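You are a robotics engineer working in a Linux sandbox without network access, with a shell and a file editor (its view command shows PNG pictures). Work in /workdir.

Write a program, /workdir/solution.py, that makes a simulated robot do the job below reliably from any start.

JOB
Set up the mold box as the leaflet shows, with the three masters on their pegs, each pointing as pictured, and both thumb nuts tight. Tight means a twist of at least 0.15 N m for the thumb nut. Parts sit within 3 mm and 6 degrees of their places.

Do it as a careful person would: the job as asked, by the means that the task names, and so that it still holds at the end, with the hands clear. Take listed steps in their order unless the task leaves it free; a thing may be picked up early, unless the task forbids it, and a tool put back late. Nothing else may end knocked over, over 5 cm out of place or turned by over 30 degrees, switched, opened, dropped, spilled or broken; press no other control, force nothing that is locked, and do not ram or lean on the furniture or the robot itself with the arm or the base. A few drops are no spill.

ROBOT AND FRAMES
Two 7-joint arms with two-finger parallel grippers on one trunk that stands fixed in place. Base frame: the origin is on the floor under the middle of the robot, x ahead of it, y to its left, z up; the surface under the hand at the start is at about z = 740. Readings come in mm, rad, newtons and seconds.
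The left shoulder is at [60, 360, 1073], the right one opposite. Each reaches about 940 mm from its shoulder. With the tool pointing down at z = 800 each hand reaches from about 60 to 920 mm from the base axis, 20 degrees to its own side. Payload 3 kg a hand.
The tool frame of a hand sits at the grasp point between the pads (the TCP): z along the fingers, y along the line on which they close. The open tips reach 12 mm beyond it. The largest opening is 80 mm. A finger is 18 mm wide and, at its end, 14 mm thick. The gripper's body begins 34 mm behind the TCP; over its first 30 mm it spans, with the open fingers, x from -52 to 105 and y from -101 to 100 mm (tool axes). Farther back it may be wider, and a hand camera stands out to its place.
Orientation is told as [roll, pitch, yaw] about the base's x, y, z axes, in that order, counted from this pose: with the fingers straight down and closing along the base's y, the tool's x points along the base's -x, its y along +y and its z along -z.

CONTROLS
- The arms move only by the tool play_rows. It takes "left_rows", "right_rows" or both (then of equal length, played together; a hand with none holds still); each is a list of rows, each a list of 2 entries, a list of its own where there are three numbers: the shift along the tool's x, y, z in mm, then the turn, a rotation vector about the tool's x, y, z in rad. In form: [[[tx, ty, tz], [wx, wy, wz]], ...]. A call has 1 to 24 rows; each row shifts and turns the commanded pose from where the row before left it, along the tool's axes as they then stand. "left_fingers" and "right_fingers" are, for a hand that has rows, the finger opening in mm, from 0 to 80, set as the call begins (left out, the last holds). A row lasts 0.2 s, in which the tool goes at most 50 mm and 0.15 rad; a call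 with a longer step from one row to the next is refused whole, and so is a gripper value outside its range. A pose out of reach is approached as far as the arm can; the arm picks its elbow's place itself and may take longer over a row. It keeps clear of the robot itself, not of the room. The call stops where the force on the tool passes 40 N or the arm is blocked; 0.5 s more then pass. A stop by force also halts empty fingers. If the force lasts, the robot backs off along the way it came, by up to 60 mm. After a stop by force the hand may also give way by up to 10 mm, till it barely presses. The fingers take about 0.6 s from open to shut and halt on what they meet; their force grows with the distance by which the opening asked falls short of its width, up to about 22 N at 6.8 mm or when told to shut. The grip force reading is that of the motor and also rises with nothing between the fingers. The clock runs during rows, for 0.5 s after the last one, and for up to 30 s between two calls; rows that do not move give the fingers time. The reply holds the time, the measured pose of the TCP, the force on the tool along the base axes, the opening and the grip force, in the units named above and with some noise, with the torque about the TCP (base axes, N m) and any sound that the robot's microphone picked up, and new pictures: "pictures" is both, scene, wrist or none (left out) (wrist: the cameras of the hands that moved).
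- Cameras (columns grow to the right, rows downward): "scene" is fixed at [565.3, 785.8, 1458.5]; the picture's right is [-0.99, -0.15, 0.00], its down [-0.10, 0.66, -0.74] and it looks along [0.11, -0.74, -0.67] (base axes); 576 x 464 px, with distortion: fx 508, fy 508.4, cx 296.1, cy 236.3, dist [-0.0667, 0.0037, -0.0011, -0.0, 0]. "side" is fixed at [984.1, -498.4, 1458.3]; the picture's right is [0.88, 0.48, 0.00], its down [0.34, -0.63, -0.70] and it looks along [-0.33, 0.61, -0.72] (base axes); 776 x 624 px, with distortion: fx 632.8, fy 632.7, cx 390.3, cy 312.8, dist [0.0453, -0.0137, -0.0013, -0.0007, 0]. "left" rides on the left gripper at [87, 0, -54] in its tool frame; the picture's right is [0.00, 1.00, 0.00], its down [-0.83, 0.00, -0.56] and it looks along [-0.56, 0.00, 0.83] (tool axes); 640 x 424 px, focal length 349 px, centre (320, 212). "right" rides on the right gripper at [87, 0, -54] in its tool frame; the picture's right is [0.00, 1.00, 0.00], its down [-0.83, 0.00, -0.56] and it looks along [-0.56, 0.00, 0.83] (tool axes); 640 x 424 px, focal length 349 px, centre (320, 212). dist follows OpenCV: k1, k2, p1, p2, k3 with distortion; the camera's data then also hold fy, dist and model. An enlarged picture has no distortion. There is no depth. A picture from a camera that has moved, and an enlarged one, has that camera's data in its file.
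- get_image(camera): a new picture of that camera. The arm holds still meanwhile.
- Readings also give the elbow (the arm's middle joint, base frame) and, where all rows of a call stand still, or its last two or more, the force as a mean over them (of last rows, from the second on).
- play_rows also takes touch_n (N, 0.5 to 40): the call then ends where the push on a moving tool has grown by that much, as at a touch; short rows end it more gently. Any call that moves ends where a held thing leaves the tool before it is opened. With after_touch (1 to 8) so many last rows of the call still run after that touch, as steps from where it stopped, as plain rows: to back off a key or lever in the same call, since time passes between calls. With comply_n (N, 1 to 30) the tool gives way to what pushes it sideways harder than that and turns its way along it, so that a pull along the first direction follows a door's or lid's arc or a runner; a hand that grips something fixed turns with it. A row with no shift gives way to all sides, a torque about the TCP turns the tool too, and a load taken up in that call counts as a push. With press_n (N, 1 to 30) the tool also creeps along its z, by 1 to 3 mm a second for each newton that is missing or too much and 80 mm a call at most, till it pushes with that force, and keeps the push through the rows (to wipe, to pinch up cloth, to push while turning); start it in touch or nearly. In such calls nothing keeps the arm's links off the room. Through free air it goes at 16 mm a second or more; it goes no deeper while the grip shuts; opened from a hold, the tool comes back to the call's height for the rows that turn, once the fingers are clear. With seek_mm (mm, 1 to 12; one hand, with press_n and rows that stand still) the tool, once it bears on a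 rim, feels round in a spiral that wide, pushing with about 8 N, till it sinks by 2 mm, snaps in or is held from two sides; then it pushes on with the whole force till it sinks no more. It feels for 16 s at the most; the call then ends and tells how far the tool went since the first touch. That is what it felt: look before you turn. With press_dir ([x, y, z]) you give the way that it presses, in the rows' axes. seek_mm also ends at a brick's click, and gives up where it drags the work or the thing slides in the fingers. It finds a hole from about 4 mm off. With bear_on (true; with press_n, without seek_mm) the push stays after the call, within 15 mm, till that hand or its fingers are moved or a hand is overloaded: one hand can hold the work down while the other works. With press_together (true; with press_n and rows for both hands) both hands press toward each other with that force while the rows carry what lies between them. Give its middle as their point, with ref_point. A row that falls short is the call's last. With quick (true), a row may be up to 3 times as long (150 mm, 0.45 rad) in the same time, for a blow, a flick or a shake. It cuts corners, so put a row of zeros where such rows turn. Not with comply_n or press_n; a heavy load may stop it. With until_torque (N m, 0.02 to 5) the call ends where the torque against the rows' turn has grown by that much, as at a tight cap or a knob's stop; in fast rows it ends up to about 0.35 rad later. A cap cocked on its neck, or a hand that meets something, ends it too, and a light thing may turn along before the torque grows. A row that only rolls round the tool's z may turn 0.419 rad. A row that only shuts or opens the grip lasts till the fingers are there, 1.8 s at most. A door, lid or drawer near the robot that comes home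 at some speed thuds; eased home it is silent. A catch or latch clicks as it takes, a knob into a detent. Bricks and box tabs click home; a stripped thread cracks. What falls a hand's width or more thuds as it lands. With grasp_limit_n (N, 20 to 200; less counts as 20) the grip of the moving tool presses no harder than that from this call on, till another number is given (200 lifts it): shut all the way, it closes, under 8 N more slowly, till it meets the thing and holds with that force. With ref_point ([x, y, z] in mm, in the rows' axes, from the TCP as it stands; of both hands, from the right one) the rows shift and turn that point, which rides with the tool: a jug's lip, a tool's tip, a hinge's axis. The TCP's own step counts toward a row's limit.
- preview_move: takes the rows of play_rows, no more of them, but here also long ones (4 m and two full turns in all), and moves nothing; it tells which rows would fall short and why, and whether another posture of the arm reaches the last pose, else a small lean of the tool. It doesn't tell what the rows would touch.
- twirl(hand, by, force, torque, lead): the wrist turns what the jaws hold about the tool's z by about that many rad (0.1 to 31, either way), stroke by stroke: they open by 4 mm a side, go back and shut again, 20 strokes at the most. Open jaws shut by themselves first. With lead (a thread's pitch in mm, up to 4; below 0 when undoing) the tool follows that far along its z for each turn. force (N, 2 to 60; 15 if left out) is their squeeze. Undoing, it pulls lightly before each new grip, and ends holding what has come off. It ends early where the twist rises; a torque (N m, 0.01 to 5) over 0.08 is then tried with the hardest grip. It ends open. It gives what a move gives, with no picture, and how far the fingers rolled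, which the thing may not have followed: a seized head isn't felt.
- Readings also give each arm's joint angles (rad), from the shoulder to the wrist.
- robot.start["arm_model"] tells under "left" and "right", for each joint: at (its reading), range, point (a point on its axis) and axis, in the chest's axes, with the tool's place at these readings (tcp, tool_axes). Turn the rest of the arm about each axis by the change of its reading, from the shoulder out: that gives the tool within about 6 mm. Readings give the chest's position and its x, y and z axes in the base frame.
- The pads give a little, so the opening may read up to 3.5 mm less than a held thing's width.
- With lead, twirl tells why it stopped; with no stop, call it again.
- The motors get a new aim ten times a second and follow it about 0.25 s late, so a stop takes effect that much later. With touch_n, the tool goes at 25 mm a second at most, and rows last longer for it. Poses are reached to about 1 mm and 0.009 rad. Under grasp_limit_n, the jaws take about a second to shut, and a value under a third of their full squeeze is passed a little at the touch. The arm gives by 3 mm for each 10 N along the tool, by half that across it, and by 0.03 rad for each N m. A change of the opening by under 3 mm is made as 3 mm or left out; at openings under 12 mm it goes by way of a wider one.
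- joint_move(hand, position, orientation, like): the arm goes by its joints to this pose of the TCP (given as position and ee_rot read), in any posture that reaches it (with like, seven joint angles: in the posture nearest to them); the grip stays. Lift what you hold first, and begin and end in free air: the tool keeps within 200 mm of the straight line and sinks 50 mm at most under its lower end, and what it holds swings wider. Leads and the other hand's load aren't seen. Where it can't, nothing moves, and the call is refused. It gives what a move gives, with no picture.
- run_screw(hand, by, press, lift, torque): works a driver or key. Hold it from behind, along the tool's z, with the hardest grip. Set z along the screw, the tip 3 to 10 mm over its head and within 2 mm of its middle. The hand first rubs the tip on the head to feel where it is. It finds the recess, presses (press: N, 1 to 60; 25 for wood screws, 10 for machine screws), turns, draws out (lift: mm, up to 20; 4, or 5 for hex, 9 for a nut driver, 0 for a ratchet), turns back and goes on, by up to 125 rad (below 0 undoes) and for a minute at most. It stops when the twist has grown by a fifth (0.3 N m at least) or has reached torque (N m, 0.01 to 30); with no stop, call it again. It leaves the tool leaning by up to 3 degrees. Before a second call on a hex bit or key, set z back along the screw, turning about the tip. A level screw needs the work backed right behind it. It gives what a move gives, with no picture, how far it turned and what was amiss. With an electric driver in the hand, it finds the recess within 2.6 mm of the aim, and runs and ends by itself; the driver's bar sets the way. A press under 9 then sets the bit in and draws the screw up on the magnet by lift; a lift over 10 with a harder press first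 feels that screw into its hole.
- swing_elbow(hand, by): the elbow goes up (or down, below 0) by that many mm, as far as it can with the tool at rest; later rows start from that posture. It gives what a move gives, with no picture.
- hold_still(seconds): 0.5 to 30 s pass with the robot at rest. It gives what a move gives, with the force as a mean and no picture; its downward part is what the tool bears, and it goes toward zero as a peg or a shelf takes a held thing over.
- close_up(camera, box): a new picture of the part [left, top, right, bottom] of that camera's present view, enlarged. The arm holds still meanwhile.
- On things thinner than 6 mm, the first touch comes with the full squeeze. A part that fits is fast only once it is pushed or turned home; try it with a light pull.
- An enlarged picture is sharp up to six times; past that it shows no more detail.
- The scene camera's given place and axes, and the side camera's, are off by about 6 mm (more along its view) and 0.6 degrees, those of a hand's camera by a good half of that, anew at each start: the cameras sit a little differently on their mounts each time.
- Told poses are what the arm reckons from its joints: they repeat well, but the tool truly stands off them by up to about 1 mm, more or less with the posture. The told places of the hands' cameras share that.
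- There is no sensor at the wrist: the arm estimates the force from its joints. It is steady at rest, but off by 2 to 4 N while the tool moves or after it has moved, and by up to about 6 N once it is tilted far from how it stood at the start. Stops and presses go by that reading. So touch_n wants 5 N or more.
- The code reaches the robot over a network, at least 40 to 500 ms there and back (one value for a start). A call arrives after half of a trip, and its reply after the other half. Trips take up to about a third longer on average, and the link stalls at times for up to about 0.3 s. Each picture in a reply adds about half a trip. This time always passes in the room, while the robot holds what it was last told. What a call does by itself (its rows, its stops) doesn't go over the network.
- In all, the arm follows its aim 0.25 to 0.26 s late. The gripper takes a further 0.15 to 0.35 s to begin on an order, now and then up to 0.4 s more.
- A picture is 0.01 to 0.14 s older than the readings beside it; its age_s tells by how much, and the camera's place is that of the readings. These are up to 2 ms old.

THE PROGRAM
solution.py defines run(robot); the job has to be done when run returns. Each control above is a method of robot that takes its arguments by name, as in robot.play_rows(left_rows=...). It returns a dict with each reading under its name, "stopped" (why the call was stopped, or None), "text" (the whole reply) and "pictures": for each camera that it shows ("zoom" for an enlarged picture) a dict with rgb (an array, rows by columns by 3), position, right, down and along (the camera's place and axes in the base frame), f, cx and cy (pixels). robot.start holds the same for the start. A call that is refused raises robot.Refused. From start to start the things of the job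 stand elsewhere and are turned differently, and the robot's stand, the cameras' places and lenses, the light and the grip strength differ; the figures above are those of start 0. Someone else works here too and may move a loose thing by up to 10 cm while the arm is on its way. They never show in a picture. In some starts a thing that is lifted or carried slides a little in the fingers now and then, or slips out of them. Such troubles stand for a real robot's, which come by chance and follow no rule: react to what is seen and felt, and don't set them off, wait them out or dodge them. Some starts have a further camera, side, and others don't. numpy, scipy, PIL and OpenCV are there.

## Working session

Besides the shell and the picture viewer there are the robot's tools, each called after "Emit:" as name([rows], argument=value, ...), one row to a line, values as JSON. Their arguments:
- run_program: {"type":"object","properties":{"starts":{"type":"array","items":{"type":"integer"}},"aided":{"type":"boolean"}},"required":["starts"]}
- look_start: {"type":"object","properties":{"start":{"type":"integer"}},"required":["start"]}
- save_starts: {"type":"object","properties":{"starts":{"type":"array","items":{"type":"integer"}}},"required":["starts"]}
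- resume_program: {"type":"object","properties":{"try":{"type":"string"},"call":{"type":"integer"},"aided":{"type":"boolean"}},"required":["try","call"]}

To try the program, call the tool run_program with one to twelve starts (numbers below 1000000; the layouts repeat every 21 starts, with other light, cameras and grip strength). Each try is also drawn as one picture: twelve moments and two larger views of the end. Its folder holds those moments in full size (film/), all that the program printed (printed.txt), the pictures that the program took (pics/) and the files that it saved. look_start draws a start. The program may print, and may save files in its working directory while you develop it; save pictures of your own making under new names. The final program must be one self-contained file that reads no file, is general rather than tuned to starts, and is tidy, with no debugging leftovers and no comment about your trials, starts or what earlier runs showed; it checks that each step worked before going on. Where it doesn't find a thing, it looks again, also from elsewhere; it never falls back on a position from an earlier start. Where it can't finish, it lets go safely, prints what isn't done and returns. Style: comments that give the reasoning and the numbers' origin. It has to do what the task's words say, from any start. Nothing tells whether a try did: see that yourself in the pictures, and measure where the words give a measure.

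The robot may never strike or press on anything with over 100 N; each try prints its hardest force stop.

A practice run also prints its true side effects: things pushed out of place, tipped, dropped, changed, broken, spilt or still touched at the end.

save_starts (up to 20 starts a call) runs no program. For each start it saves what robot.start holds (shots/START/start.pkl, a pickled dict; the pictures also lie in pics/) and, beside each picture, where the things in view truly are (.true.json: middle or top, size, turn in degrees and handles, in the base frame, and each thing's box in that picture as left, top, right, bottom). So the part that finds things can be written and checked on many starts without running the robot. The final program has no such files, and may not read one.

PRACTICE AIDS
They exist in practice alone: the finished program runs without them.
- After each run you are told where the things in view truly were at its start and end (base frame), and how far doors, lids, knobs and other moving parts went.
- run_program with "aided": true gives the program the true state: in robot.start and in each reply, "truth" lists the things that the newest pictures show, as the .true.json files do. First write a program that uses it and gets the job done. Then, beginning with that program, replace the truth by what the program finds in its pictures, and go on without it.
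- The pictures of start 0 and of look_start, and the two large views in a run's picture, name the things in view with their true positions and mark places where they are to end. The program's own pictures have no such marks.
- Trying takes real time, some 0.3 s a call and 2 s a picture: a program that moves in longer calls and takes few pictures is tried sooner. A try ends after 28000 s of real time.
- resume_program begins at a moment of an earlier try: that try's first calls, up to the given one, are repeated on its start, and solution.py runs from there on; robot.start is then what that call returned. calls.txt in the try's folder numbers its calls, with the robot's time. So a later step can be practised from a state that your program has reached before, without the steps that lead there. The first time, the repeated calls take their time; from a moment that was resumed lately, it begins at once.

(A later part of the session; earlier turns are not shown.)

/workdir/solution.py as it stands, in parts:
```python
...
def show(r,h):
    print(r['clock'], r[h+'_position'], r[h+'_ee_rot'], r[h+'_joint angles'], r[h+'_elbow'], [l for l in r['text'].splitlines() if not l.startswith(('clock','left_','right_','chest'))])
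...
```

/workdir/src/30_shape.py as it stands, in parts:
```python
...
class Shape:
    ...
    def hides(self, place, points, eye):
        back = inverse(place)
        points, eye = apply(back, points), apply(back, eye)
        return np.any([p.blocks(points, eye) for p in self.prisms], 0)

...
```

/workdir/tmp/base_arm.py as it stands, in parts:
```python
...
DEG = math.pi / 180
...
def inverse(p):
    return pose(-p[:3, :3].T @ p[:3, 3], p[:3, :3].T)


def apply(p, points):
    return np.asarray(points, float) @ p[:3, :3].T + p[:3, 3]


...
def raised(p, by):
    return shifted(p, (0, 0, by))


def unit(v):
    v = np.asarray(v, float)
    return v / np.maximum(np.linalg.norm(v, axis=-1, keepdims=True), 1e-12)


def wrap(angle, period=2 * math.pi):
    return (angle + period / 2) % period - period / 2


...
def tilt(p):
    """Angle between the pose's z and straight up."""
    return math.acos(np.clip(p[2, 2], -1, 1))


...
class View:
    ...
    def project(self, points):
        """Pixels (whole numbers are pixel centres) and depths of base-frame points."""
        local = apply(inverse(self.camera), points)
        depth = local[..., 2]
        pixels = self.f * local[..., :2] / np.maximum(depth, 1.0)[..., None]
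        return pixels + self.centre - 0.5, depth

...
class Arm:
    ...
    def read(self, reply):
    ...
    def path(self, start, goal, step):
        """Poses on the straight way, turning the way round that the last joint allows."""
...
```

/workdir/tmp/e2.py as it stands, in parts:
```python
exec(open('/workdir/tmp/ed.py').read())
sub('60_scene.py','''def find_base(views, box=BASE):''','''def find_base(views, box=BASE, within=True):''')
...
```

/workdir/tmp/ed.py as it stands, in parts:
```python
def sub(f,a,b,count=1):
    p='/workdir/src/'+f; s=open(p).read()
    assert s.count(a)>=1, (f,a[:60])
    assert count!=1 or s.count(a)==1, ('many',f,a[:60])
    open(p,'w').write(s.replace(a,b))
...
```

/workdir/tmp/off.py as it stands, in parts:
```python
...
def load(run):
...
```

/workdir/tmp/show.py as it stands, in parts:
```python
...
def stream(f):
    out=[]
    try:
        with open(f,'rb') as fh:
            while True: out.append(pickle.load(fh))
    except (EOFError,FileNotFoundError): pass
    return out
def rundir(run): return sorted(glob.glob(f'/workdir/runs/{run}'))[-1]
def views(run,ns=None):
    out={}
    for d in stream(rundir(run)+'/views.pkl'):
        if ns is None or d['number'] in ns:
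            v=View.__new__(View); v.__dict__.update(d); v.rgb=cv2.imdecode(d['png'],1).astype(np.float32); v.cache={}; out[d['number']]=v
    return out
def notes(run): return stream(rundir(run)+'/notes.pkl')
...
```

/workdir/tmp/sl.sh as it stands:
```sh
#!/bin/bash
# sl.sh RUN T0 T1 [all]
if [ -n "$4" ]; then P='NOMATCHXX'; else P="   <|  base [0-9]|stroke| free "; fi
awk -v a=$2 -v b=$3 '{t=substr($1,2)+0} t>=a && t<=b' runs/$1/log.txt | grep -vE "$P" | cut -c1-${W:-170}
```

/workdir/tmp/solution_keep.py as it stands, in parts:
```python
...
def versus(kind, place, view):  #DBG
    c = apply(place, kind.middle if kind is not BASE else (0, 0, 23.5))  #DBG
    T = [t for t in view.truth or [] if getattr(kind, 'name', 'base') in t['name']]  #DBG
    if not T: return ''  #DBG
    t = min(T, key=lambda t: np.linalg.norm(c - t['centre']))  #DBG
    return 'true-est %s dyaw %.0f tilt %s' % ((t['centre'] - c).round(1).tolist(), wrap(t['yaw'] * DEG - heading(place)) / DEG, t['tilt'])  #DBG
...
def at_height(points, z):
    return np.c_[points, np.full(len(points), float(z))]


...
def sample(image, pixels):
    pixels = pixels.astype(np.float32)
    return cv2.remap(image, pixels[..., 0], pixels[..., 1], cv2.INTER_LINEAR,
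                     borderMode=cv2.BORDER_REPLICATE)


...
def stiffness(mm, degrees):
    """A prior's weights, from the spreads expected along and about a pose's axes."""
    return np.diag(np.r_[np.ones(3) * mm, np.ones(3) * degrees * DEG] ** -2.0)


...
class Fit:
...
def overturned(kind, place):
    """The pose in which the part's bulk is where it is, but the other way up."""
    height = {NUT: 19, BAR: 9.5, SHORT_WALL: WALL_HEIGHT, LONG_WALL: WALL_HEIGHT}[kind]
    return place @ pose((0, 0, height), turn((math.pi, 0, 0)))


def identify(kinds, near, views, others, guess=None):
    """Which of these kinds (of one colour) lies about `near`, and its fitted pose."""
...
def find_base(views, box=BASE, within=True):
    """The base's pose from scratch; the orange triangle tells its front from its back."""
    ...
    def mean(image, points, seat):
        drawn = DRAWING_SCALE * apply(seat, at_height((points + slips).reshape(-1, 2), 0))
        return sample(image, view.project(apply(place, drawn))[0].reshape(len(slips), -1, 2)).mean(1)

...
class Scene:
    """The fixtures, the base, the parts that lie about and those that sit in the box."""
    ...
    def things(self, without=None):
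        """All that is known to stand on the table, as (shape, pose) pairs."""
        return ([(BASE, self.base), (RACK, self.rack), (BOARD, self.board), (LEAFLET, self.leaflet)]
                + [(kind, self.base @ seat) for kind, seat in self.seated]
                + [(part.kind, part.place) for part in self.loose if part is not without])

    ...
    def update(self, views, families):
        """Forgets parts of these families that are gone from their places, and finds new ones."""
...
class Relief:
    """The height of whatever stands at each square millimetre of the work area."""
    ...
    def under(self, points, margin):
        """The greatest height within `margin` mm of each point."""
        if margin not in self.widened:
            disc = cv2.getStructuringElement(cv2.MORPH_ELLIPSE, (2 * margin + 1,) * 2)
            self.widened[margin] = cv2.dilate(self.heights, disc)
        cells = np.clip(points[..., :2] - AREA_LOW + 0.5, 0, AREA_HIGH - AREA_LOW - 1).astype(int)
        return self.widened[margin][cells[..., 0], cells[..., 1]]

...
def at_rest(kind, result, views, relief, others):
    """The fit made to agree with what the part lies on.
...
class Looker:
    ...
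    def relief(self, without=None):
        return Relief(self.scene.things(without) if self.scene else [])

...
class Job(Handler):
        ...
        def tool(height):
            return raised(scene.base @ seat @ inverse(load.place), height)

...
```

```bash
cd /workdir && cat >> tmp/show.py <<'E'
def scene_of(run):
    """survey views (with the calibrated mounts) and the Scene of a run, cached"""
    f='/workdir/tmp/scene_%s.pkl'%run
    V=views(run); mount={}; table={}
    for n,v in V.items():
        if n>=12: mount[v.hand]=inverse(v.tool)@v.camera
        if v.table is not None: table[v.hand]=v.table
    for n in range(12):
        v=V[n]; v.table=table[v.hand]
        if v.hand in mount: v.camera=v.tool@mount[v.hand]
    import os
    if os.path.exists(f): d=pickle.load(open(f,'rb'))
    else:
        S=[V[n] for n in range(8)]; base=fit(BASE,find_base(S),S,FLAT,(3,1.5,.8)).place; sc=Scene(S,base)
        d=dict(base=base,board=sc.board,rack=sc.rack,leaflet=sc.leaflet,table_edge=sc.table_edge); pickle.dump(d,open(f,'wb'))
    sc=Scene.__new__(Scene); sc.__dict__.update(d); sc.loose=[]; sc.seated=[]; sc.last_seen={}; sc.base_lost=False
    return V,sc
E
cat > tmp/t32.py <<'E'
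import sys; sys.argv=['x']; __name__='x'
exec(open('/workdir/tmp/show.py').read())
V,sc=scene_of('010_start0'); N=notes('010_start0')
p=[d for d in N if d['number']==179 and d['tag']=='locate'][-1]['place']
vs=[V[178],V[179]]; others=sc.things(); relief=Relief(others)
print(fmt(p), relief.under(p[:3,3],0))
for st in [p]+[raised(overturned(NUT,p),h) for h in (0,-5,5,-2.5)]:
    r=fit(NUT,st,vs,stiffness(3,8),(2.5,1.2,.8),others); r2=at_rest(NUT,r,vs,relief,others)
    print(fmt(r.place),'%.2f %.2f'%(r.support,r.detail),'->',fmt(r2.place),'%.2f %.2f'%(r2.support,r2.detail))
E
export OMP_NUM_THREADS=1 OPENBLAS_NUM_THREADS=1; python tmp/t32.py
```

```text
(752.9 -153.1 745.7 | 0.0 0.0 -41.2) 748.00006
(753.6 -152.1 744.0 | 0.8 0.4 -39.3) 1.00 0.72 -> (752.9 -153.0 745.8 | 0.0 0.0 -35.1) 0.91 0.67
(753.6 -152.4 763.1 | -170.1 57.8 1.0) 0.81 0.75 -> (753.8 -152.1 762.7 | -170.8 56.7 0.0) 0.81 0.74
(752.1 -153.2 762.0 | -161.1 55.6 -9.8) 0.72 0.62 -> (753.8 -152.1 762.7 | -170.4 58.0 0.0) 0.81 0.73
(755.7 -149.4 763.7 | 150.2 -58.9 -7.5) 0.71 0.47 -> (755.7 -149.4 763.7 | 150.2 -58.9 -7.5) 0.71 0.47
(753.6 -152.4 763.1 | -169.5 59.3 1.0) 0.80 0.74 -> (753.8 -152.1 762.7 | -170.3 58.2 0.0) 0.81 0.73
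```

```bash
cd /workdir && cat src/30_shape.py src/45_colour.py
```

```text
# ---------------------------------------------------------------------------
# Shapes: unions of prisms, with points along their edges to match to pictures
# ---------------------------------------------------------------------------


def rectangle(x0, x1, y0, y1):
    return np.array([[x0, y0], [x1, y0], [x1, y1], [x0, y1]], float)


def arc(radius, centre=(0, 0), start=0, end=360, count=32):
    angles = np.linspace(start, end, count, endpoint=end - start < 360) * DEG
    return radius * np.c_[np.cos(angles), np.sin(angles)] + centre


def along_outline(outline, gap):
    """Points about `gap` apart along a closed outline, and its direction there."""
    sides = np.roll(outline, -1, 0) - outline
    ends = np.cumsum(np.linalg.norm(sides, axis=1))
    count = max(4, round(ends[-1] / gap))
    run = (np.arange(count) + 0.5) * ends[-1] / count
    k = np.searchsorted(ends, run)
    ways = unit(sides)[k]
    return outline[k] + sides[k] - ways * (ends[k] - run)[:, None], ways


def at_height(points, z):
    return np.c_[points, np.full(len(points), float(z))]


class Prism:
    """A counter-clockwise outline drawn out from z0 to z1 in a frame of its own."""

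    def __init__(self, outline, z0, z1, frame=None):
        self.outline, self.z0, self.z1 = np.asarray(outline, float), z0, z1
        self.frame = np.eye(4) if frame is None else frame
        self.corners = apply(self.frame, np.r_[at_height(self.outline, z0),
                                               at_height(self.outline, z1)])

    def blocks(self, points, eye):
        """Which points are inside the prism or hidden by it from the eye."""
        back = inverse(self.frame)
        a, b = apply(back, points), apply(back, eye)
        rise = b[2] - a[:, 2]
        rise[np.abs(rise) < 1e-6] = 1e-6
        t = np.clip([(self.z0 - a[:, 2]) / rise, (self.z1 - a[:, 2]) / rise], 0, 1)
        p, q = (a[:, :2] + k[:, None] * (b[:2] - a[:, :2]) for k in (t.min(0), t.max(0)))
        near = ((t[0] != t[1]) & np.all(np.maximum(p, q) > self.outline.min(0), 1)
                & np.all(np.minimum(p, q) < self.outline.max(0), 1))
        # Count the sides that the ray crosses, within the prism's height and beyond it.
        way = (q - p)[near][:, None] + (1e-7, 2e-7)
        to_side = self.outline - p[near][:, None]
        sides = np.roll(self.outline, -1, 0) - self.outline
        slant = way[..., 0] * sides[:, 1] - way[..., 1] * sides[:, 0] + 1e-18
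        on_ray = (to_side[..., 0] * sides[:, 1] - to_side[..., 1] * sides[:, 0]) / slant
        on_side = (to_side[..., 0] * way[..., 1] - to_side[..., 1] * way[..., 0]) / slant
        crossed = (on_side >= 0) & (on_side < 1) & (on_ray > 0)
        near[near] = np.any(crossed & (on_ray < 1), 1) | (crossed.sum(1) % 2 == 1)
        return near

    def edges(self, gap):
        """Rows of: point, direction, the two faces' normals, and 1 if the edge is sharp."""
        points, ways = along_outline(self.outline, gap)
        ways = at_height(ways, 0)
        outward, one = np.cross(ways, (0, 0, 1)), np.ones(len(points))
        rows = [np.c_[at_height(points, z), ways, outward, np.outer(one, (0, 0, up)), one]
                for z, up in ((self.z0, -1), (self.z1, 1))]
        after = at_height(unit(np.roll(self.outline, -1, 0) - self.outline), 0)
        before = np.roll(after, 1, 0)
        convex = np.cross(before, after)[:, 2] > 0
        count = max(1, round((self.z1 - self.z0) / gap))
        for z in self.z0 + (np.arange(count) + 0.5) * (self.z1 - self.z0) / count:
            rows.append(np.c_[at_height(self.outline, z), np.tile((0, 0, 1), (len(after), 1)),
                              np.cross(before, (0, 0, 1)), np.cross(after, (0, 0, 1)),
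                              np.sum(before * after, 1) < 0.8][convex])
        rows = np.concatenate(rows)
        rows[:, :3] = apply(self.frame, rows[:, :3])
        for k in (3, 6, 9):
            rows[:, k:k + 3] = rows[:, k:k + 3] @ self.frame[:3, :3].T
        return rows


def marking(outline, z, gap, up=1):
    """Edge rows for an outline on a face: a groove's rim, a hole, print."""
    points, ways = along_outline(np.asarray(outline, float), gap)
    normal = np.tile((0, 0, up), (len(points), 1))
    return np.c_[at_height(points, z), at_height(ways, 0), normal, normal, np.ones(len(points))]


class Shape:
    def __init__(self, prisms, gap, colour=None, markings=(), edged=None):
        self.prisms, self.colour = prisms, colour
        self.edges = np.concatenate([p.edges(gap) for p in prisms[:edged]] + list(markings))
        self.corners = np.concatenate([p.corners for p in prisms])

    def hides(self, place, points, eye):
        back = inverse(place)
        points, eye = apply(back, points), apply(back, eye)
        return np.any([p.blocks(points, eye) for p in self.prisms], 0)

    def seen_edges(self, place, view, others=()):
        """Visible edge points: where, along, across (outward on the silhouette), kind.

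        The kind is 1 on the silhouette, 0 on a crease, -1 on a marking.
        """
        eye, axes = view.camera[:3, 3], place[:3, :3]
        points = apply(place, self.edges[:, :3])
        ways, first, second = (self.edges[:, k:k + 3] @ axes.T for k in (3, 6, 9))
        sight = unit(eye - points)
        a, b = np.sum(first * sight, 1), np.sum(second * sight, 1)
        rim = (a > 0) != (b > 0)
        across = np.cross(sight, ways)
        pixels, depth = view.project(points)
        # An edge seen end on, or a crease at a face seen edge on, can't be placed.
        keep = ((rim | ((np.minimum(a, b) > 0.1) & (self.edges[:, 12] > 0)))
                & (np.linalg.norm(across, axis=1) > 0.25) & view.shows(pixels, 3) & (depth > 20))
        flat = np.sum(first * second, 1) > 0.9999
        kind = np.where(rim, 1, np.where(flat, -1, 0))[keep]
        points, ways, outward = points[keep], ways[keep], unit(first + second)[keep]
        across = unit(across[keep])
        across *= np.where(np.sum(across * outward, 1) < 0, -1, 1)[:, None]
        hidden = self.hides(place, points + 0.05 * outward, eye)
        for shape, where in others:
            hidden |= shape.hides(where, points + 0.3 * outward, eye)
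        return points[~hidden], ways[~hidden], across[~hidden], kind[~hidden]


# ---------------------------------------------------------------------------
# Colours, taken against the table's own, which cancels light, cast and exposure
# ---------------------------------------------------------------------------

# Ranges of hue (degrees), saturation and brightness, from samples of each material.
COLOURS = {
    "red": ((-28, 12), (0.40, 9), (0.12, 9)),
    "orange": ((8, 30), (0.45, 9), (0.45, 9)),
    "yellow": ((30, 64), (0.53, 9), (0.12, 9)),
    "teal": ((155, 203), (0.33, 9), (0.10, 9)),
    "blue": ((207, 250), (0.42, 9), (0.15, 9)),
    "table": ((-99, 999), (-1, 0.12), (0.8, 9)),
    "wood": ((18, 52), (0.16, 0.55), (0.45, 9)),
    "white": ((180, 275), (0.06, 0.3), (0.62, 9)),
    "dark": ((-99, 999), (-1, 0.42), (-1, 0.62)),
    "black": ((-99, 999), (-1, 0.45), (-1, 0.45)),
}


def table_colour(rgb, guess):
    """The median of the pixels that are about the table's guessed colour."""
    ratios = np.log((rgb.reshape(-1, 3) + 1) / guess)
    level = ratios.mean(1, keepdims=True)
    like = (np.abs(ratios - level).max(1) < 0.06) & (np.abs(level[:, 0]) < 0.6)
    return np.median(rgb.reshape(-1, 3)[like], 0) if like.mean() > 0.03 else guess


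def commonest_colour(views):
    """Most of the work area is bare table, so the median of its colour ratios is the table's."""
    spots = at_height(np.mgrid[540:860:8, -550:650:8].reshape(2, -1).T, TABLE_Z)
    colours = []
    for view in views:
        pixels = view.project(spots)[0]
        colours.append(sample(view.rgb, pixels[view.shows(pixels)][None])[0] + 1)
    colours = np.concatenate(colours)
    ratios = np.median(colours / colours[:, 1:2], 0)
    return table_colour(colours, ratios * np.percentile(colours[:, 1], 60))


def likeness(view, colour):
    """A picture from 0 to 1 of how well each pixel fits the colour."""
    if "hsv" not in view.cache:
        smooth = cv2.GaussianBlur(view.rgb, (0, 0), 0.7)
        balanced = smooth / table_colour(smooth[::4, ::4], view.table).astype(np.float32)
        view.cache["hsv"] = cv2.cvtColor(balanced, cv2.COLOR_RGB2HSV)
        view.cache["hsv"][..., 0] = (view.cache["hsv"][..., 0] + 60) % 360 - 60
    if colour not in view.cache:
        # A bar's sheen (0.4) and its shadow (0.45) come close, so black fades slowly.
        widths = (8, 0.1, 0.3 if colour == "black" else 0.08)
        ramps = [np.minimum(values - low, high - values) / width + 0.5 for values, (low, high), width
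                 in zip(cv2.split(view.cache["hsv"]), COLOURS[colour], widths)]
        view.cache[colour] = np.clip(np.min(ramps, 0), 0, 1)
    return view.cache[colour]
```

```bash
cd /workdir && cat tmp/ed.py && cat > tmp/e1.py <<'E'
exec(open('/workdir/tmp/ed.py').read())
sub('30_shape.py','''        hidden = self.hides(place, points + 0.05 * outward, eye)
''','''        if self.colour:  # a rim in front of the shape's own body has its colour on both sides
            beyond = points + across + 30 * unit(points - eye)
            kind[(kind > 0) & self.hides(place, beyond, eye)] = 0
        hidden = self.hides(place, points + 0.05 * outward, eye)
''')
E
python tmp/e1.py; cat > tmp/t33.py <<'E'
import sys; sys.argv=['x']; __name__='x'
exec(open('/workdir/tmp/show.py').read())
for r in sorted(glob.glob('runs/010*'))+sorted(glob.glob('runs/008*')):
    run=r.split('/')[1]; N=[d for d in notes(run) if d['tag']=='locate' and d['kind']=='thumb nut']
    if not N: continue
    V,sc=scene_of(run); G=collections.OrderedDict()
    for d in N: G.setdefault(d['place'].tobytes(),[]).append(d)
    for ds in list(G.values())[:8]:
        p=ds[0]['place']; vs=[V[d['number']] for d in ds]; others=sc.things(); relief=Relief(others); out=[]
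        for g in (p,overturned(NUT,p)):
            res=identify([NUT],apply(p,NUT.middle),vs,others,g)[1]
            out.append('tilt %3.0f %.2f %.2f'%(tilt(res.place)/DEG,res.support,res.detail))
        alt=max((at_rest(NUT,fit(NUT,raised(overturned(NUT,res.place),h),vs,stiffness(3,8),(2.5,1.2,.8),others),vs,relief,others) for h in (0,-5,5)),key=lambda r:r.score)
        print(run,[v.number for v in vs],out,'margin %.2f'%(res.score-alt.score),versus(NUT,res.place,vs[-1]))
    del V
E
export OMP_NUM_THREADS=1 OPENBLAS_NUM_THREADS=1; time python tmp/t33.py
```

```text
def sub(f,a,b,count=1):
    p='/workdir/src/'+f; s=open(p).read()
    assert s.count(a)>=1, (f,a[:60])
    assert count!=1 or s.count(a)==1, ('many',f,a[:60])
    open(p,'w').write(s.replace(a,b))
def between(f,a,z,b):
    """replace from the start of a up to (not including) z"""
    p='/workdir/src/'+f; s=open(p).read()
    i=s.index(a); j=s.index(z,i) if z else len(s)
    open(p,'w').write(s[:i]+b+s[j:])
010_start0 [162, 163] ['tilt   0 0.98 0.59', 'tilt   0 0.98 0.59'] margin 0.28 true-est [-0.2, 0.6, -1.0] dyaw -116 tilt 0
010_start0 [165, 166] ['tilt   0 0.90 0.56', 'tilt   0 0.90 0.56'] margin 0.08 true-est [-0.2, 0.1, 0.0] dyaw 24 tilt 0
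010_start0 [168, 169] ['tilt   0 0.91 0.62', 'tilt   0 0.91 0.62'] margin 0.18 true-est [-0.4, -0.8, 0.8] dyaw -9 tilt 0
010_start0 [178, 179] ['tilt 180 1.00 0.70', 'tilt 180 1.00 0.70'] margin 0.04 true-est [-0.8, 0.1, -0.7] dyaw 22 tilt 180
010_start1 [91, 92] ['tilt   0 0.95 0.81', 'tilt   0 0.95 0.80'] margin 0.26 true-est [1.2, 0.6, -0.1] dyaw 170 tilt 0
010_start1 [97, 98] ['tilt   0 0.99 0.78', 'tilt   0 0.98 0.76'] margin 0.69 true-est [0.5, 0.3, 0.4] dyaw -65 tilt 0
010_start1 [106, 107] ['tilt  11 0.80 0.75', 'tilt  11 0.80 0.75'] margin 0.09 true-est [0.5, 1.2, -0.3] dyaw 101 tilt 12
010_start1 [111, 112] ['tilt  12 0.86 0.78', 'tilt  12 0.85 0.78'] margin 0.11 true-est [0.6, 0.0, 0.8] dyaw -20 tilt 13
010_start1 [111, 112, 113] ['tilt  12 0.86 0.77', 'tilt  12 0.86 0.77'] margin 0.14 true-est [0.4, 0.2, 0.4] dyaw 73 tilt 13
010_start1 [112, 113, 114] ['tilt  12 0.85 0.74', 'tilt  12 0.84 0.75'] margin 0.14 true-est [0.5, 0.1, 0.3] dyaw 120 tilt 13
010_start1 [122, 123] ['tilt   1 0.98 0.68', 'tilt   1 0.98 0.68'] margin 0.16 true-est [-0.0, 0.3, -0.1] dyaw 11 tilt 0
010_start1 [124, 125] ['tilt  89 0.88 0.83', 'tilt  89 0.88 0.83'] margin 0.21 true-est [0.8, -0.1, 1.1] dyaw -180 tilt 90
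010_start14 [74, 75] ['tilt   0 0.93 0.82', 'tilt   0 0.92 0.81'] margin 0.75 true-est [0.7, -0.8, -0.4] dyaw 13 tilt 0
010_start14 [83, 84] ['tilt   0 0.80 0.89', 'tilt   0 0.80 0.88'] margin 0.61 true-est [-0.1, -0.5, -1.2] dyaw 178 tilt 0
010_start14 [86, 87] ['tilt   0 0.93 0.80', 'tilt   0 0.93 0.80'] margin 0.77 true-est [0.7, -0.8, -0.3] dyaw 55 tilt 0
010_start17 [115, 116] ['tilt   0 1.00 0.78', 'tilt   0 1.00 0.78'] margin 0.71 true-est [0.1, -0.7, -0.4] dyaw 23 tilt 0
010_start17 [122, 123] ['tilt   0 0.90 0.89', 'tilt   0 0.92 0.89'] margin 0.80 true-est [1.4, -0.4, -0.2] dyaw 79 tilt 0
010_start3 [72, 73] ['tilt   0 0.91 0.79', 'tilt   0 0.91 0.79'] margin 0.71 true-est [0.1, -0.9, -0.8] dyaw -112 tilt 0
010_start3 [79, 80] ['tilt   0 0.95 0.79', 'tilt   0 0.95 0.79'] margin 0.37 true-est [-0.4, -1.7, -0.5] dyaw -94 tilt 0
010_start3 [84, 85] ['tilt   0 0.90 0.68', 'tilt   0 0.90 0.69'] margin 0.23 true-est [1.8, -2.4, -0.2] dyaw 11 tilt 0
010_start3 [87, 88] ['tilt   0 0.95 0.83', 'tilt   0 0.95 0.83'] margin 0.75 true-est [0.5, -1.6, -0.7] dyaw 69 tilt 0
010_start4 [76, 77] ['tilt   0 0.95 0.88', 'tilt   0 0.96 0.88'] margin 0.78 true-est [-0.2, -0.5, -0.2] dyaw 179 tilt 0
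010_start4 [83, 84] ['tilt   0 0.91 0.81', 'tilt   0 0.92 0.82'] margin 0.54 true-est [0.2, -0.7, 0.2] dyaw -139 tilt 0
010_start7 [81, 82] ['tilt   0 0.99 0.88', 'tilt   0 0.98 0.88'] margin 0.72 true-est [0.3, 0.6, 0.1] dyaw -12 tilt 0
010_start7 [88, 89] ['tilt   0 0.98 0.81', 'tilt   0 1.00 0.80'] margin 0.76 true-est [-0.2, 0.9, -0.9] dyaw -162 tilt 0
008_start12 [72, 73] ['tilt   0 0.95 0.66', 'tilt   0 0.94 0.65'] margin 0.69 true-est [-0.0, -0.9, 0.1] dyaw -138 tilt 0
008_start12 [75, 76] ['tilt   0 0.93 0.73', 'tilt   0 0.94 0.73'] margin 0.74 true-est [-0.7, 0.7, 0.3] dyaw 95 tilt 0
008_start12 [81, 82] ['tilt  51 0.96 0.75', 'tilt  51 0.96 0.77'] margin 0.17 true-est [-0.2, 1.1, 0.4] dyaw -23 tilt 51
008_start12 [87, 88] ['tilt  90 0.96 0.67', 'tilt  90 0.96 0.67'] margin 0.38 true-est [-0.5, 0.4, 0.8] dyaw -180 tilt 90
008_start12 [93, 94] ['tilt  89 0.93 0.12', 'tilt  89 0.94 0.12'] margin 0.24 true-est [-0.2, 0.5, 1.1] dyaw 178 tilt 90
008_start12 [96, 97] ['tilt   0 0.91 0.80', 'tilt   0 0.90 0.80'] margin 0.76 true-est [0.0, 0.7, 0.1] dyaw -145 tilt 0
008_start13 [14, 15] ['tilt   0 0.92 0.81', 'tilt   0 0.92 0.82'] margin 0.78 true-est [-0.9, -0.5, -0.2] dyaw 13 tilt 0
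008_start13 [88, 89] ['tilt   0 0.93 0.82', 'tilt   0 0.92 0.81'] margin 0.78 true-est [-0.7, -0.3, -0.3] dyaw 58 tilt 0
008_start13 [96, 97] ['tilt   0 1.00 0.86', 'tilt   0 0.98 0.86'] margin 0.67 true-est [1.2, 0.4, -1.2] dyaw -24 tilt 0
008_start18 [83, 84] ['tilt   0 0.95 0.79', 'tilt   0 0.95 0.79'] margin 0.70 true-est [-0.9, 0.5, 0.0] dyaw -81 tilt 0
008_start18 [89, 90] ['tilt   0 0.96 0.81', 'tilt   0 0.96 0.81'] margin 0.49 true-est [-0.7, -0.4, 0.2] dyaw -168 tilt 0
008_start2 [79, 80] ['tilt   0 0.92 0.85', 'tilt   0 0.91 0.85'] margin 0.76 true-est [-0.1, -0.3, -0.3] dyaw 111 tilt 0
008_start2 [85, 86] ['tilt   0 0.99 0.77', 'tilt   0 0.99 0.76'] margin 0.69 true-est [-0.0, -0.4, -0.2] dyaw 1 tilt 0
008_start5 [95, 96] ['tilt   0 0.90 0.67', 'tilt   0 0.91 0.68'] margin 0.68 true-est [-0.3, -0.6, -0.8] dyaw 146 tilt 0
008_start5 [103, 104] ['tilt   0 0.95 0.74', 'tilt   0 0.96 0.74'] margin 0.74 true-est [0.3, -0.6, -0.3] dyaw -48 tilt 0
real	1m15.645s
user	1m15.209s
sys	0m1.265s
```

```bash
cd /workdir && cat > tmp/t34.py <<'E'
import sys; sys.argv=['x']; __name__='x'
exec(open('/workdir/tmp/show.py').read())
def hole(place,vs):
    out=[]
    for v in vs:
        z=14 if place[:3,2]@(v.camera[:3,3]-place[:3,3])>0 else 0
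        g=v.rgb.max(2)
        a,b=(sample(g,v.project(apply(place,at_height(p,z)))[0][None])[0] for p in (np.r_[arc(1),arc(2),arc(2.6)],arc(5.5)))
        out.append(np.mean(a<0.6*np.median(b))-np.mean(b<0.6*np.median(b)))
    return np.mean(out)
for r in sorted(glob.glob('runs/010*'))+sorted(glob.glob('runs/008*')):
    run=r.split('/')[1]; N=[d for d in notes(run) if d['tag']=='load' and d['kind']=='thumb nut']
    if not N: continue
    V=views(run,[d['number'] for d in N]); out=[]
    for d in N[:14]:
        v=V[d['number']]; p=d['place']
        a=fit(NUT,p,[v],stiffness(1.5,2),(2.5,1.2,.7))
        b=max((fit(NUT,raised(overturned(NUT,p),h),[v],stiffness(1.5,2),(2.5,1.2,.7)) for h in (0,-3,3)),key=lambda r:r.score)
        out.append('%d:%.2f/%.2f'%(v.number,a.score-b.score,hole(a.place,[v])-hole(b.place,[v])))
    print(run,' '.join(out))
    N=[d for d in notes(run) if d['tag']=='locate' and d['kind']=='thumb nut']; out=[]
    V=views(run,[d['number'] for d in N]); G=collections.OrderedDict()
    for d in N: G.setdefault(d['place'].tobytes(),[]).append(d)
    for ds in list(G.values())[:8]:
        p=ds[0]['place']; vs=[V[d['number']] for d in ds]
        a=fit(NUT,p,vs,stiffness(3,8),(2.5,1.2,.7))
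        b=max((fit(NUT,raised(overturned(NUT,p),h),vs,stiffness(3,8),(2.5,1.2,.7)) for h in (0,-5,5)),key=lambda r:r.score)
        out.append('%d:%.2f/%.2f'%(vs[0].number,a.score-b.score,hole(a.place,vs)-hole(b.place,vs)))
    print('    lying',' '.join(out))
E
export OMP_NUM_THREADS=1 OPENBLAS_NUM_THREADS=1; time python tmp/t34.py
```

```text
010_start0 164:0.44/0.83 167:0.16/0.00 170:0.35/0.75 171:0.33/0.75 172:0.29/0.76 180:-0.22/-1.01 181:-0.19/-1.09 182:-0.19/-1.08
    lying 162:0.10/0.95 165:0.06/0.10 168:0.11/0.93 178:0.01/-0.55
010_start1 93:0.25/1.16 94:0.26/1.38 95:0.28/1.38 99:0.30/0.86 100:0.25/1.28 101:0.26/1.28 115:0.15/0.75 116:0.28/1.36 117:0.24/1.44 126:0.15/0.11 132:0.00/0.00 140:-0.02/0.00 141:0.33/0.78 142:0.36/0.78
    lying 91:0.17/0.86 97:0.16/0.92 106:0.08/0.74 111:0.11/1.04 111:0.13/0.97 112:0.13/0.93 122:0.12/0.49 124:0.25/0.90
010_start14 76:0.32/0.80 77:0.24/0.74 78:0.37/0.74 85:0.28/1.09 88:0.29/0.78 89:0.32/0.74 90:0.31/0.75
    lying 74:0.16/0.95 83:0.19/0.81 86:0.16/0.92
010_start17 117:0.34/0.79 118:0.34/0.84 119:0.32/0.83 124:0.36/1.12 125:0.32/1.24 126:0.36/1.15
    lying 115:0.17/0.98 122:0.19/0.72
010_start3 74:0.25/0.83 75:0.31/1.16 76:0.32/1.16 86:0.07/0.01 89:0.27/1.06 90:0.29/1.16 91:0.26/1.16
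    lying 72:0.13/0.87 79:0.12/0.96 84:0.06/0.07 87:0.14/0.87
010_start4 78:0.34/1.14 79:0.28/0.83 80:0.32/0.82 85:0.27/0.79 86:0.24/0.76 87:0.29/0.88
    lying 76:0.18/0.83 83:0.15/0.95
010_start7 83:0.32/1.12 84:0.29/0.83 85:0.27/0.82 90:0.30/1.09 91:0.27/1.34 92:0.25/1.16
    lying 81:0.16/0.78 88:0.17/0.90
008_start12 74:0.68/0.00 77:0.30/0.80 78:0.30/0.80 79:0.30/0.80 83:0.24/1.02 89:0.30/0.91 95:0.50/0.00 98:0.34/0.75 99:0.35/0.96 100:0.34/0.97
    lying 72:0.17/0.89 75:0.15/0.93 81:0.16/1.05 87:0.37/0.54 93:0.21/0.00 96:0.16/0.93
008_start13 16:0.32/0.82 90:0.33/0.80 91:0.32/0.94 92:0.35/0.91 93:0.31/0.98 94:0.35/0.93 98:0.27/1.12 99:0.24/0.68 100:0.24/0.77
    lying 14:0.17/1.00 88:0.17/0.97 96:0.13/0.86
008_start18 85:0.26/0.77 86:0.27/0.81 87:0.17/0.81 91:0.26/1.09 92:0.23/1.12 93:0.26/1.12
    lying 83:0.08/0.91 89:0.09/0.93
008_start2 81:0.36/1.08 82:0.37/1.14 83:0.38/1.10 87:0.29/0.90 88:0.34/1.02 89:0.35/0.98
    lying 79:0.18/0.79 85:0.17/0.94
008_start5 97:0.23/0.17 98:0.38/1.09 99:0.36/1.10 100:0.27/0.77 101:0.32/0.77 105:0.33/0.86 106:0.30/0.74 107:0.31/0.75
    lying 95:0.12/0.88 103:0.12/0.95
real	0m18.708s
user	0m18.127s
sys	0m0.657s
```

```bash
cd /workdir && W=170 tmp/sl.sh 010_start0 221 605 | cut -c1-160;  W=170 tmp/sl.sh 010_start0 696 730; cat > tmp/t35.py <<'E'
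import sys; sys.argv=['x']; __name__='x'
exec(open('/workdir/tmp/show.py').read())
for d in stream(rundir('010_start0')+'/views.pkl'):
    if 40<d['number']<75: print(d['number'],d['hand'][0],d['tool'][:3,3].round().tolist(),[(t['centre'],t['tilt']) for t in d['truth'] or [] if 'short' in t['name']])
E
python tmp/t35.py | head -24
```

```text
[221]   confirm drop 32 0.98 0.72/52 (-0.3 0.9 -0.2 | -0.2 -1.3 -0.6) true-est [0.5, 0.8, 0.2] dyaw 0 tilt 0
[221] STEP short wall (-56.0 0.0 -8.0 | -0.0 -0.0 -90.0)
[221]  grasp short wall left cost 0.0 grip (20.0 0.0 46.0 | 0.0 0.0 180.0) open 25
[230]   locate short wall [33, 34] 0.93 0.62/207 (674.3 340.1 743.9 | -0.2 0.1 89.8) true-est [-0.3, -0.2, 1.1] dyaw -180 tilt 0
[236]   at grasp (-0.6 -0.1 0.3 | -0.1 0.3 0.2)
[238]   load 35 0.95 0.55/60 (0.4 0.4 -0.3 | 0.5 -1.6 -0.2) w 4.5 true-est [-0.6, -1.0, 1.7] dyaw -180 tilt 0
[242] TROUBLE the short wall slipped out of the fingers 
[242]  grasp short wall left cost 0.0 grip (20.0 0.0 46.0 | 0.0 0.0 180.0) open 25
[248]   locate short wall [36, 37] 0.94 0.77/234 (782.4 340.1 743.8 | -0.2 0.3 89.9) true-est [-0.4, -0.3, 1.2] dyaw -180 tilt 0
[254]   at grasp (0.5 -0.6 1.1 | 0.1 -0.1 -0.1)
[256]   load 38 0.96 0.54/58 (-0.9 0.3 0.1 | 0.5 -0.8 -0.0) w 4.5 true-est [0.4, -0.1, 1.6] dyaw -180 tilt 0
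[265]   load 39 0.91 0.55/68 (0.1 -0.4 0.1 | -0.5 -0.1 0.1) w 4.5 true-est [-0.3, -0.5, 0.8] dyaw -180 tilt 1
[267]   load 40 0.91 0.55/68 (-0.0 -0.1 0.1 | -0.1 0.0 0.0) w 4.5 true-est [0.0, -1.0, 1.1] dyaw -180 tilt 1
[268]   hover (0.3 0.5 -0.2 | -0.1 -0.2 -0.2)
[271]   down 8 5.8 [-0.8 -0.6  1. ]
[272]   down 14 4.4 [-0.6 -0.7 12.2]
[274]   down 14 4.2 [-4.7  1.2 24.1]
[280]   sought -1.6 [-0.3 -1.4  2. ]
[280]   in (-3.5 0.4 -0.6 | 0.5 2.6 -0.2) [-0.3 -1.4  2. ]
[285]   confirm short wall 41 0.88 0.57/128 (0.1 -0.1 0.3 | 0.1 0.0 -0.0) true-est [0.2, -0.5, 0.8] dyaw -180 tilt 0
[285] STEP short wall (56.0 0.0 -8.0 | 0.0 0.0 90.0)
[346] TROUBLE no short wall can be found 
[400] TROUBLE no short wall can be found 
[458] TROUBLE no short wall can be found 
[512] TROUBLE no short wall can be found 
[566]  grasp short wall left cost 0.0 grip (-20.0 0.0 46.0 | 0.0 0.0 -0.0) open 25
[577]   locate short wall [125, 126] 0.95 0.47/246 (674.7 343.4 749.3 | 3.5 3.7 -90.4) true-est [-0.7, -0.4, -0.2] dyaw 0 tilt 5
[583]   at grasp (-0.5 -0.2 -0.5 | -0.2 -0.0 0.2)
[585]   load 127 0.95 0.47/69 (1.1 -0.2 -0.0 | -0.4 0.4 -0.1) w 4.5 true-est [-0.8, -0.2, 1.5] dyaw -0 tilt 5
[594]   load 128 0.92 0.55/68 (-0.2 0.2 -0.1 | 0.4 0.3 -0.1) w 4.5 true-est [-0.2, -0.3, 0.4] dyaw 0 tilt 1
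[596]   load 129 0.92 0.55/68 (0.0 0.0 -0.0 | 0.0 -0.0 0.0) w 4.5 true-est [-0.5, -0.2, 1.1] dyaw -0 tilt 1
[598]   hover (0.4 -0.7 0.5 | -0.2 0.3 0.3)
[600]   down 8 -1.0 [ 0.7 -0.7  5.3]
[600]   in (0.8 -0.2 -1.1 | -0.3 0.3 0.3) [ 0.7 -0.7  5.3]
[605]   confirm short wall 130 0.91 0.62/128 (-0.1 0.0 0.2 | -0.0 0.0 0.2) true-est [-0.1, -0.3, -0.1] dyaw 0 tilt 0
[605] STEP long wall (0.0 36.0 -8.0 | 0.0 0.0 0.0)
[605]  grasp long wall left cost 0.2 grip (35.0 0.0 46.0 | 0.0 0.0 180.0) open 25
[696]   confirm long wall 142 0.99 0.14/146 (-0.0 0.0 0.1 | -0.1 -0.2 0.0) true-est [-0.4, -1.6, -0.0] dyaw -180 tilt 1
[696] STEP clamp bar (-75.0 0.0 40.0 | -0.0 -0.0 -90.0)
[696]  grasp clamp bar left cost 1.4 grip (0.0 0.0 13.8 | 0.0 0.0 180.0) open 40
[700]   locate clamp bar [143, 144] 0.99 0.61/248 (643.8 -103.3 748.4 | 2.0 -4.6 43.0) true-est [-0.7, 0.4, 0.1] dyaw 180 tilt 5
[706]   at grasp (75.2 -44.5 -86.2 | 0.7 -4.7 -46.5)
[710] TROUBLE the fingers met something on their way to the clamp bar 
[710]  grasp clamp bar left cost 5.4 grip (30.5 -0.0 16.5 | 18.8 -0.0 179.0) open 28
[715]   locate clamp bar [145, 146] 0.91 0.88/256 (762.5 -148.4 753.9 | -10.5 -21.7 127.5) true-est [-1.8, 0.9, 1.7] dyaw -180 tilt 18
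[720]   at grasp (93.7 35.7 -163.3 | 14.6 6.2 36.9)
[725] TROUBLE the fingers met something on their way to the clamp bar 
41 l [746.0, 161.0, 850.0] [([674.0, 341.0, 773.0], 5), ([766.0, 158.0, 772.0], 0)]
42 l [723.0, 420.0, 986.0] [([674.0, 341.0, 773.0], 5), ([766.0, 158.0, 772.0], 0)]
43 l [683.0, 343.0, 986.0] [([674.0, 341.0, 773.0], 5), ([766.0, 158.0, 772.0], 0)]
44 l [719.0, 265.0, 986.0] [([674.0, 341.0, 773.0], 5), ([766.0, 158.0, 772.0], 0)]
45 l [519.0, 330.0, 1080.0] [([674.0, 341.0, 773.0], 5), ([766.0, 158.0, 772.0], 0)]
46 l [680.0, 331.0, 1080.0] [([674.0, 341.0, 773.0], 5), ([766.0, 158.0, 772.0], 0)]
47 l [680.0, 101.0, 1080.0] [([674.0, 341.0, 773.0], 5), ([766.0, 158.0, 772.0], 0)]
48 l [520.0, 101.0, 1079.0] [([674.0, 341.0, 773.0], 5), ([766.0, 158.0, 772.0], 0)]
49 r [521.0, -330.0, 1080.0] [([674.0, 341.0, 773.0], 5), ([766.0, 158.0, 772.0], 0)]
50 r [681.0, -331.0, 1080.0] [([674.0, 341.0, 773.0], 5), ([766.0, 158.0, 772.0], 0)]
51 r [681.0, -101.0, 1081.0] [([674.0, 341.0, 773.0], 5), ([766.0, 158.0, 772.0], 0)]
52 r [522.0, -101.0, 1081.0] [([674.0, 341.0, 773.0], 5), ([766.0, 158.0, 772.0], 0)]
53 l [480.0, 410.0, 1079.0] [([674.0, 341.0, 773.0], 5), ([766.0, 158.0, 772.0], 0)]
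54 l [639.0, 411.0, 1079.0] [([674.0, 341.0, 773.0], 5), ([766.0, 158.0, 772.0], 0)]
55 l [640.0, 181.0, 1080.0] [([674.0, 341.0, 773.0], 5), ([766.0, 158.0, 772.0], 0)]
56 l [480.0, 181.0, 1079.0] [([674.0, 341.0, 773.0], 5), ([766.0, 158.0, 772.0], 0)]
57 r [481.0, -411.0, 1079.0] [([674.0, 341.0, 773.0], 5), ([766.0, 158.0, 772.0], 0)]
58 r [641.0, -411.0, 1080.0] [([674.0, 341.0, 773.0], 5), ([766.0, 158.0, 772.0], 0)]
59 r [641.0, -180.0, 1081.0] [([674.0, 341.0, 773.0], 5), ([766.0, 158.0, 772.0], 0)]
60 r [481.0, -181.0, 1080.0] [([674.0, 341.0, 773.0], 5), ([766.0, 158.0, 772.0], 0)]
61 l [520.0, 331.0, 1079.0] [([674.0, 341.0, 773.0], 5), ([766.0, 158.0, 772.0], 0)]
62 l [680.0, 331.0, 1079.0] [([674.0, 341.0, 773.0], 5), ([766.0, 158.0, 772.0], 0)]
63 l [680.0, 101.0, 1079.0] [([674.0, 341.0, 773.0], 5), ([766.0, 158.0, 772.0], 0)]
64 l [520.0, 101.0, 1079.0] [([674.0, 341.0, 773.0], 5), ([766.0, 158.0, 772.0], 0)]
```

```bash
cd /workdir && grep -h SCORE runs/010*/log.txt runs/009*/log.txt | cut -c1-200; cat > tmp/t36.py <<'E'
import sys; sys.argv=['x']; __name__='x'
exec(open('/workdir/tmp/show.py').read())
for r in sorted(glob.glob('runs/010*')):
    out=[];last=None
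    for d in stream(r+'/views.pkl'):
        T=d['truth'] or []; B=[t for t in T if 'base' in t['name']]
        bars=[t for t in T if 'clamp' in t['name'] and 797<t['centre'][2]<801 and t['tilt']<3]
        if B and bars:
            s=[int(wrap(t['yaw']-B[0]['yaw']-90,180)) for t in bars]; nn=len([t for t in T if 'thumb' in t['name'] and 811<t['centre'][2]<815])
            s=(s,nn)
            if s!=last: out.append('%d:%s n%d'%(d['number'],*s))
            last=s
    print(r[5:],' '.join(out))
E
python tmp/t36.py
```

```text
[4679] SCORE BAD 11 [('drop master', [-0.1, 3.0, 0.0], 0.0, 0), ('thumb nut', [0.2, 1.6, 0.5], 0.0, 180)]
[1426] SCORE BAD 11 [('drop master', [0.5, 2.9, 0.0], 0.0, 0)]
[1041] SCORE ok 11 []
[354] SCORE BAD 11 [('drop master', [29.7, 128.6, 0.0], 153.0, 0), ('short wall', [-30.6, 261.0, -3.0], 13.0, 0), ('long wall', [27.3, 237.1, -3.0], -77.0, 0), ('clamp bar', [-59.9, 185.4, -33.5], 18.
[1062] SCORE ok 11 []
[876] SCORE BAD 11 [('drop master', [0.5, 3.4, 0.0], 0.0, 0)]
[804] SCORE BAD 11 [('drop master', [-0.1, 3.2, 0.0], 0.0, 0)]
[954] SCORE BAD 11 [('drop master', [-0.1, 2.8, 0.0], 1.0, 0)]
010_start0 155:[0] n0 161:[0, 0] n0 174:[-1, 0] n1 183:[-1, 0] n2 184:[-6, 0] n2 186:[-5, 1] n2 187:[-4, 1] n2 188:[-5, 0] n2 189:[-6, 0] n2 192:[-5, 1] n2
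010_start1 62:[0] n0 90:[0, 1] n0 96:[0, 1] n1 102:[-5, 0] n0 144:[-4, 0] n1 184:[-5, 0] n1 185:[-5, 0] n2
010_start14 67:[0] n0 73:[0, 0] n0 82:[0, 1] n1 92:[0, 0] n2
010_start16 
010_start17 108:[0] n0 114:[1, 0] n0 121:[0, 0] n1 128:[0, 0] n2
010_start3 65:[0] n0 71:[0, 0] n0 78:[1, 0] n1 93:[1, 0] n2
010_start4 69:[0] n0 75:[0, 0] n0 82:[0, 0] n1 89:[0, 0] n2
010_start7 74:[0] n0 80:[0, 0] n0 87:[0, -1] n1 93:[0, 0] n1 94:[0, 1] n2
```

```bash
cd /workdir && for r in 14 17 3 4 7; do echo == $r; grep -E "TROUBLE" runs/010_start$r/log.txt | cut -c1-100; done; t=$(grep "long wall doesn" runs/010_start14/log.txt | head -1 | sed 's/\[\([0-9]*\)\].*/\1/'); W=150 tmp/sl.sh 010_start14 $((t-32)) $((t+22)); t=$(grep "nut is not in" runs/010_start14/log.txt | head -1 | sed 's/\[\([0-9]*\)\].*/\1/'); W=150 tmp/sl.sh 010_start14 $((t-6)) $((t+40))
```

```text
== 14
[398] TROUBLE the long wall doesn't go in 
[612] TROUBLE the thumb nut is not in its seat 
== 17
[111] TROUBLE the fingers missed the star 
[148] TROUBLE the star slipped out of the fingers 
[258] TROUBLE the star doesn't go in 
[281] TROUBLE the star's socket can't be made out 
[563] TROUBLE the fingers met something on their way to the clamp bar 
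[586] TROUBLE the clamp bar slipped out of the fingers 
[608] TROUBLE the clamp bar is not where it was 
[622] TROUBLE the fingers met something on their way to the clamp bar 
[636] TROUBLE the fingers met something on their way to the clamp bar 
== 3
[624] TROUBLE the fingers missed the thumb nut 
== 4
== 7
[348] TROUBLE the long wall slipped out of the fingers 
[368] TROUBLE the long wall slipped out of the fingers 
[367]   load 51 1.00 0.29/55 (0.8 -0.1 -1.0 | -0.0 -0.9 0.1) w 4.3 true-est [1.1, -0.7, -0.7] dyaw 180 tilt 1
[370]   load 52 0.99 0.29/54 (0.0 -0.0 -0.1 | -0.0 0.0 0.0) w 4.3 true-est [1.7, -0.2, -0.4] dyaw 180 tilt 0
[371]   hover (-0.1 -0.5 -0.2 | -0.4 -0.0 0.3)
[376]   down 8 24.1 [-0.4  0.1 -0.9]
[378]   down 14 20.2 [ 0.2  1.8 -0.4]
[380]   down 14 17.4 [-0.5  3.4  0.8]
[382]   down 14 16.0 [-1.2  4.5  1.8]
[384]   down 14 15.3 [-0.7  2.9  0.8]
[395]   sought 13.1 [0.9 1.  0.2]
[398] TROUBLE the long wall doesn't go in 
[398]   load 53 1.00 0.29/52 (-3.6 0.0 1.0 | -0.0 4.7 -0.1) w 4.3 true-est [1.1, -0.0, 1.7] dyaw 179 tilt 5
[400]   load 54 0.99 0.29/52 (-0.1 -0.0 -0.1 | -0.0 0.1 0.1) w 4.3 true-est [0.6, -0.3, 1.1] dyaw -180 tilt 1
[402]   hover (-0.1 -0.3 -0.4 | 0.4 0.0 0.1)
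[406]   down 8 25.2 [0.8 0.5 0.1]
[408]   down 14 24.5 [-0.3 -0.1  0.9]
[417]   sought -2.1 [ 1.5  1.9 -0.7]
[417]   in (4.2 0.1 -3.6 | 0.5 -4.9 0.2) [ 1.5  1.9 -0.7]
[607]   TIGHT [22.4, 22.4, 22.4, 22.4] [0.32, 0.32, 0.41]
[612]   confirm thumb nut 80 0.91 0.78/64 (-0.0 -1.6 3.7 | -0.8 0.1 0.7) true-est [1.0, -0.4, 6.0] dyaw -122 tilt 0
[612] TROUBLE the thumb nut is not in its seat 
```

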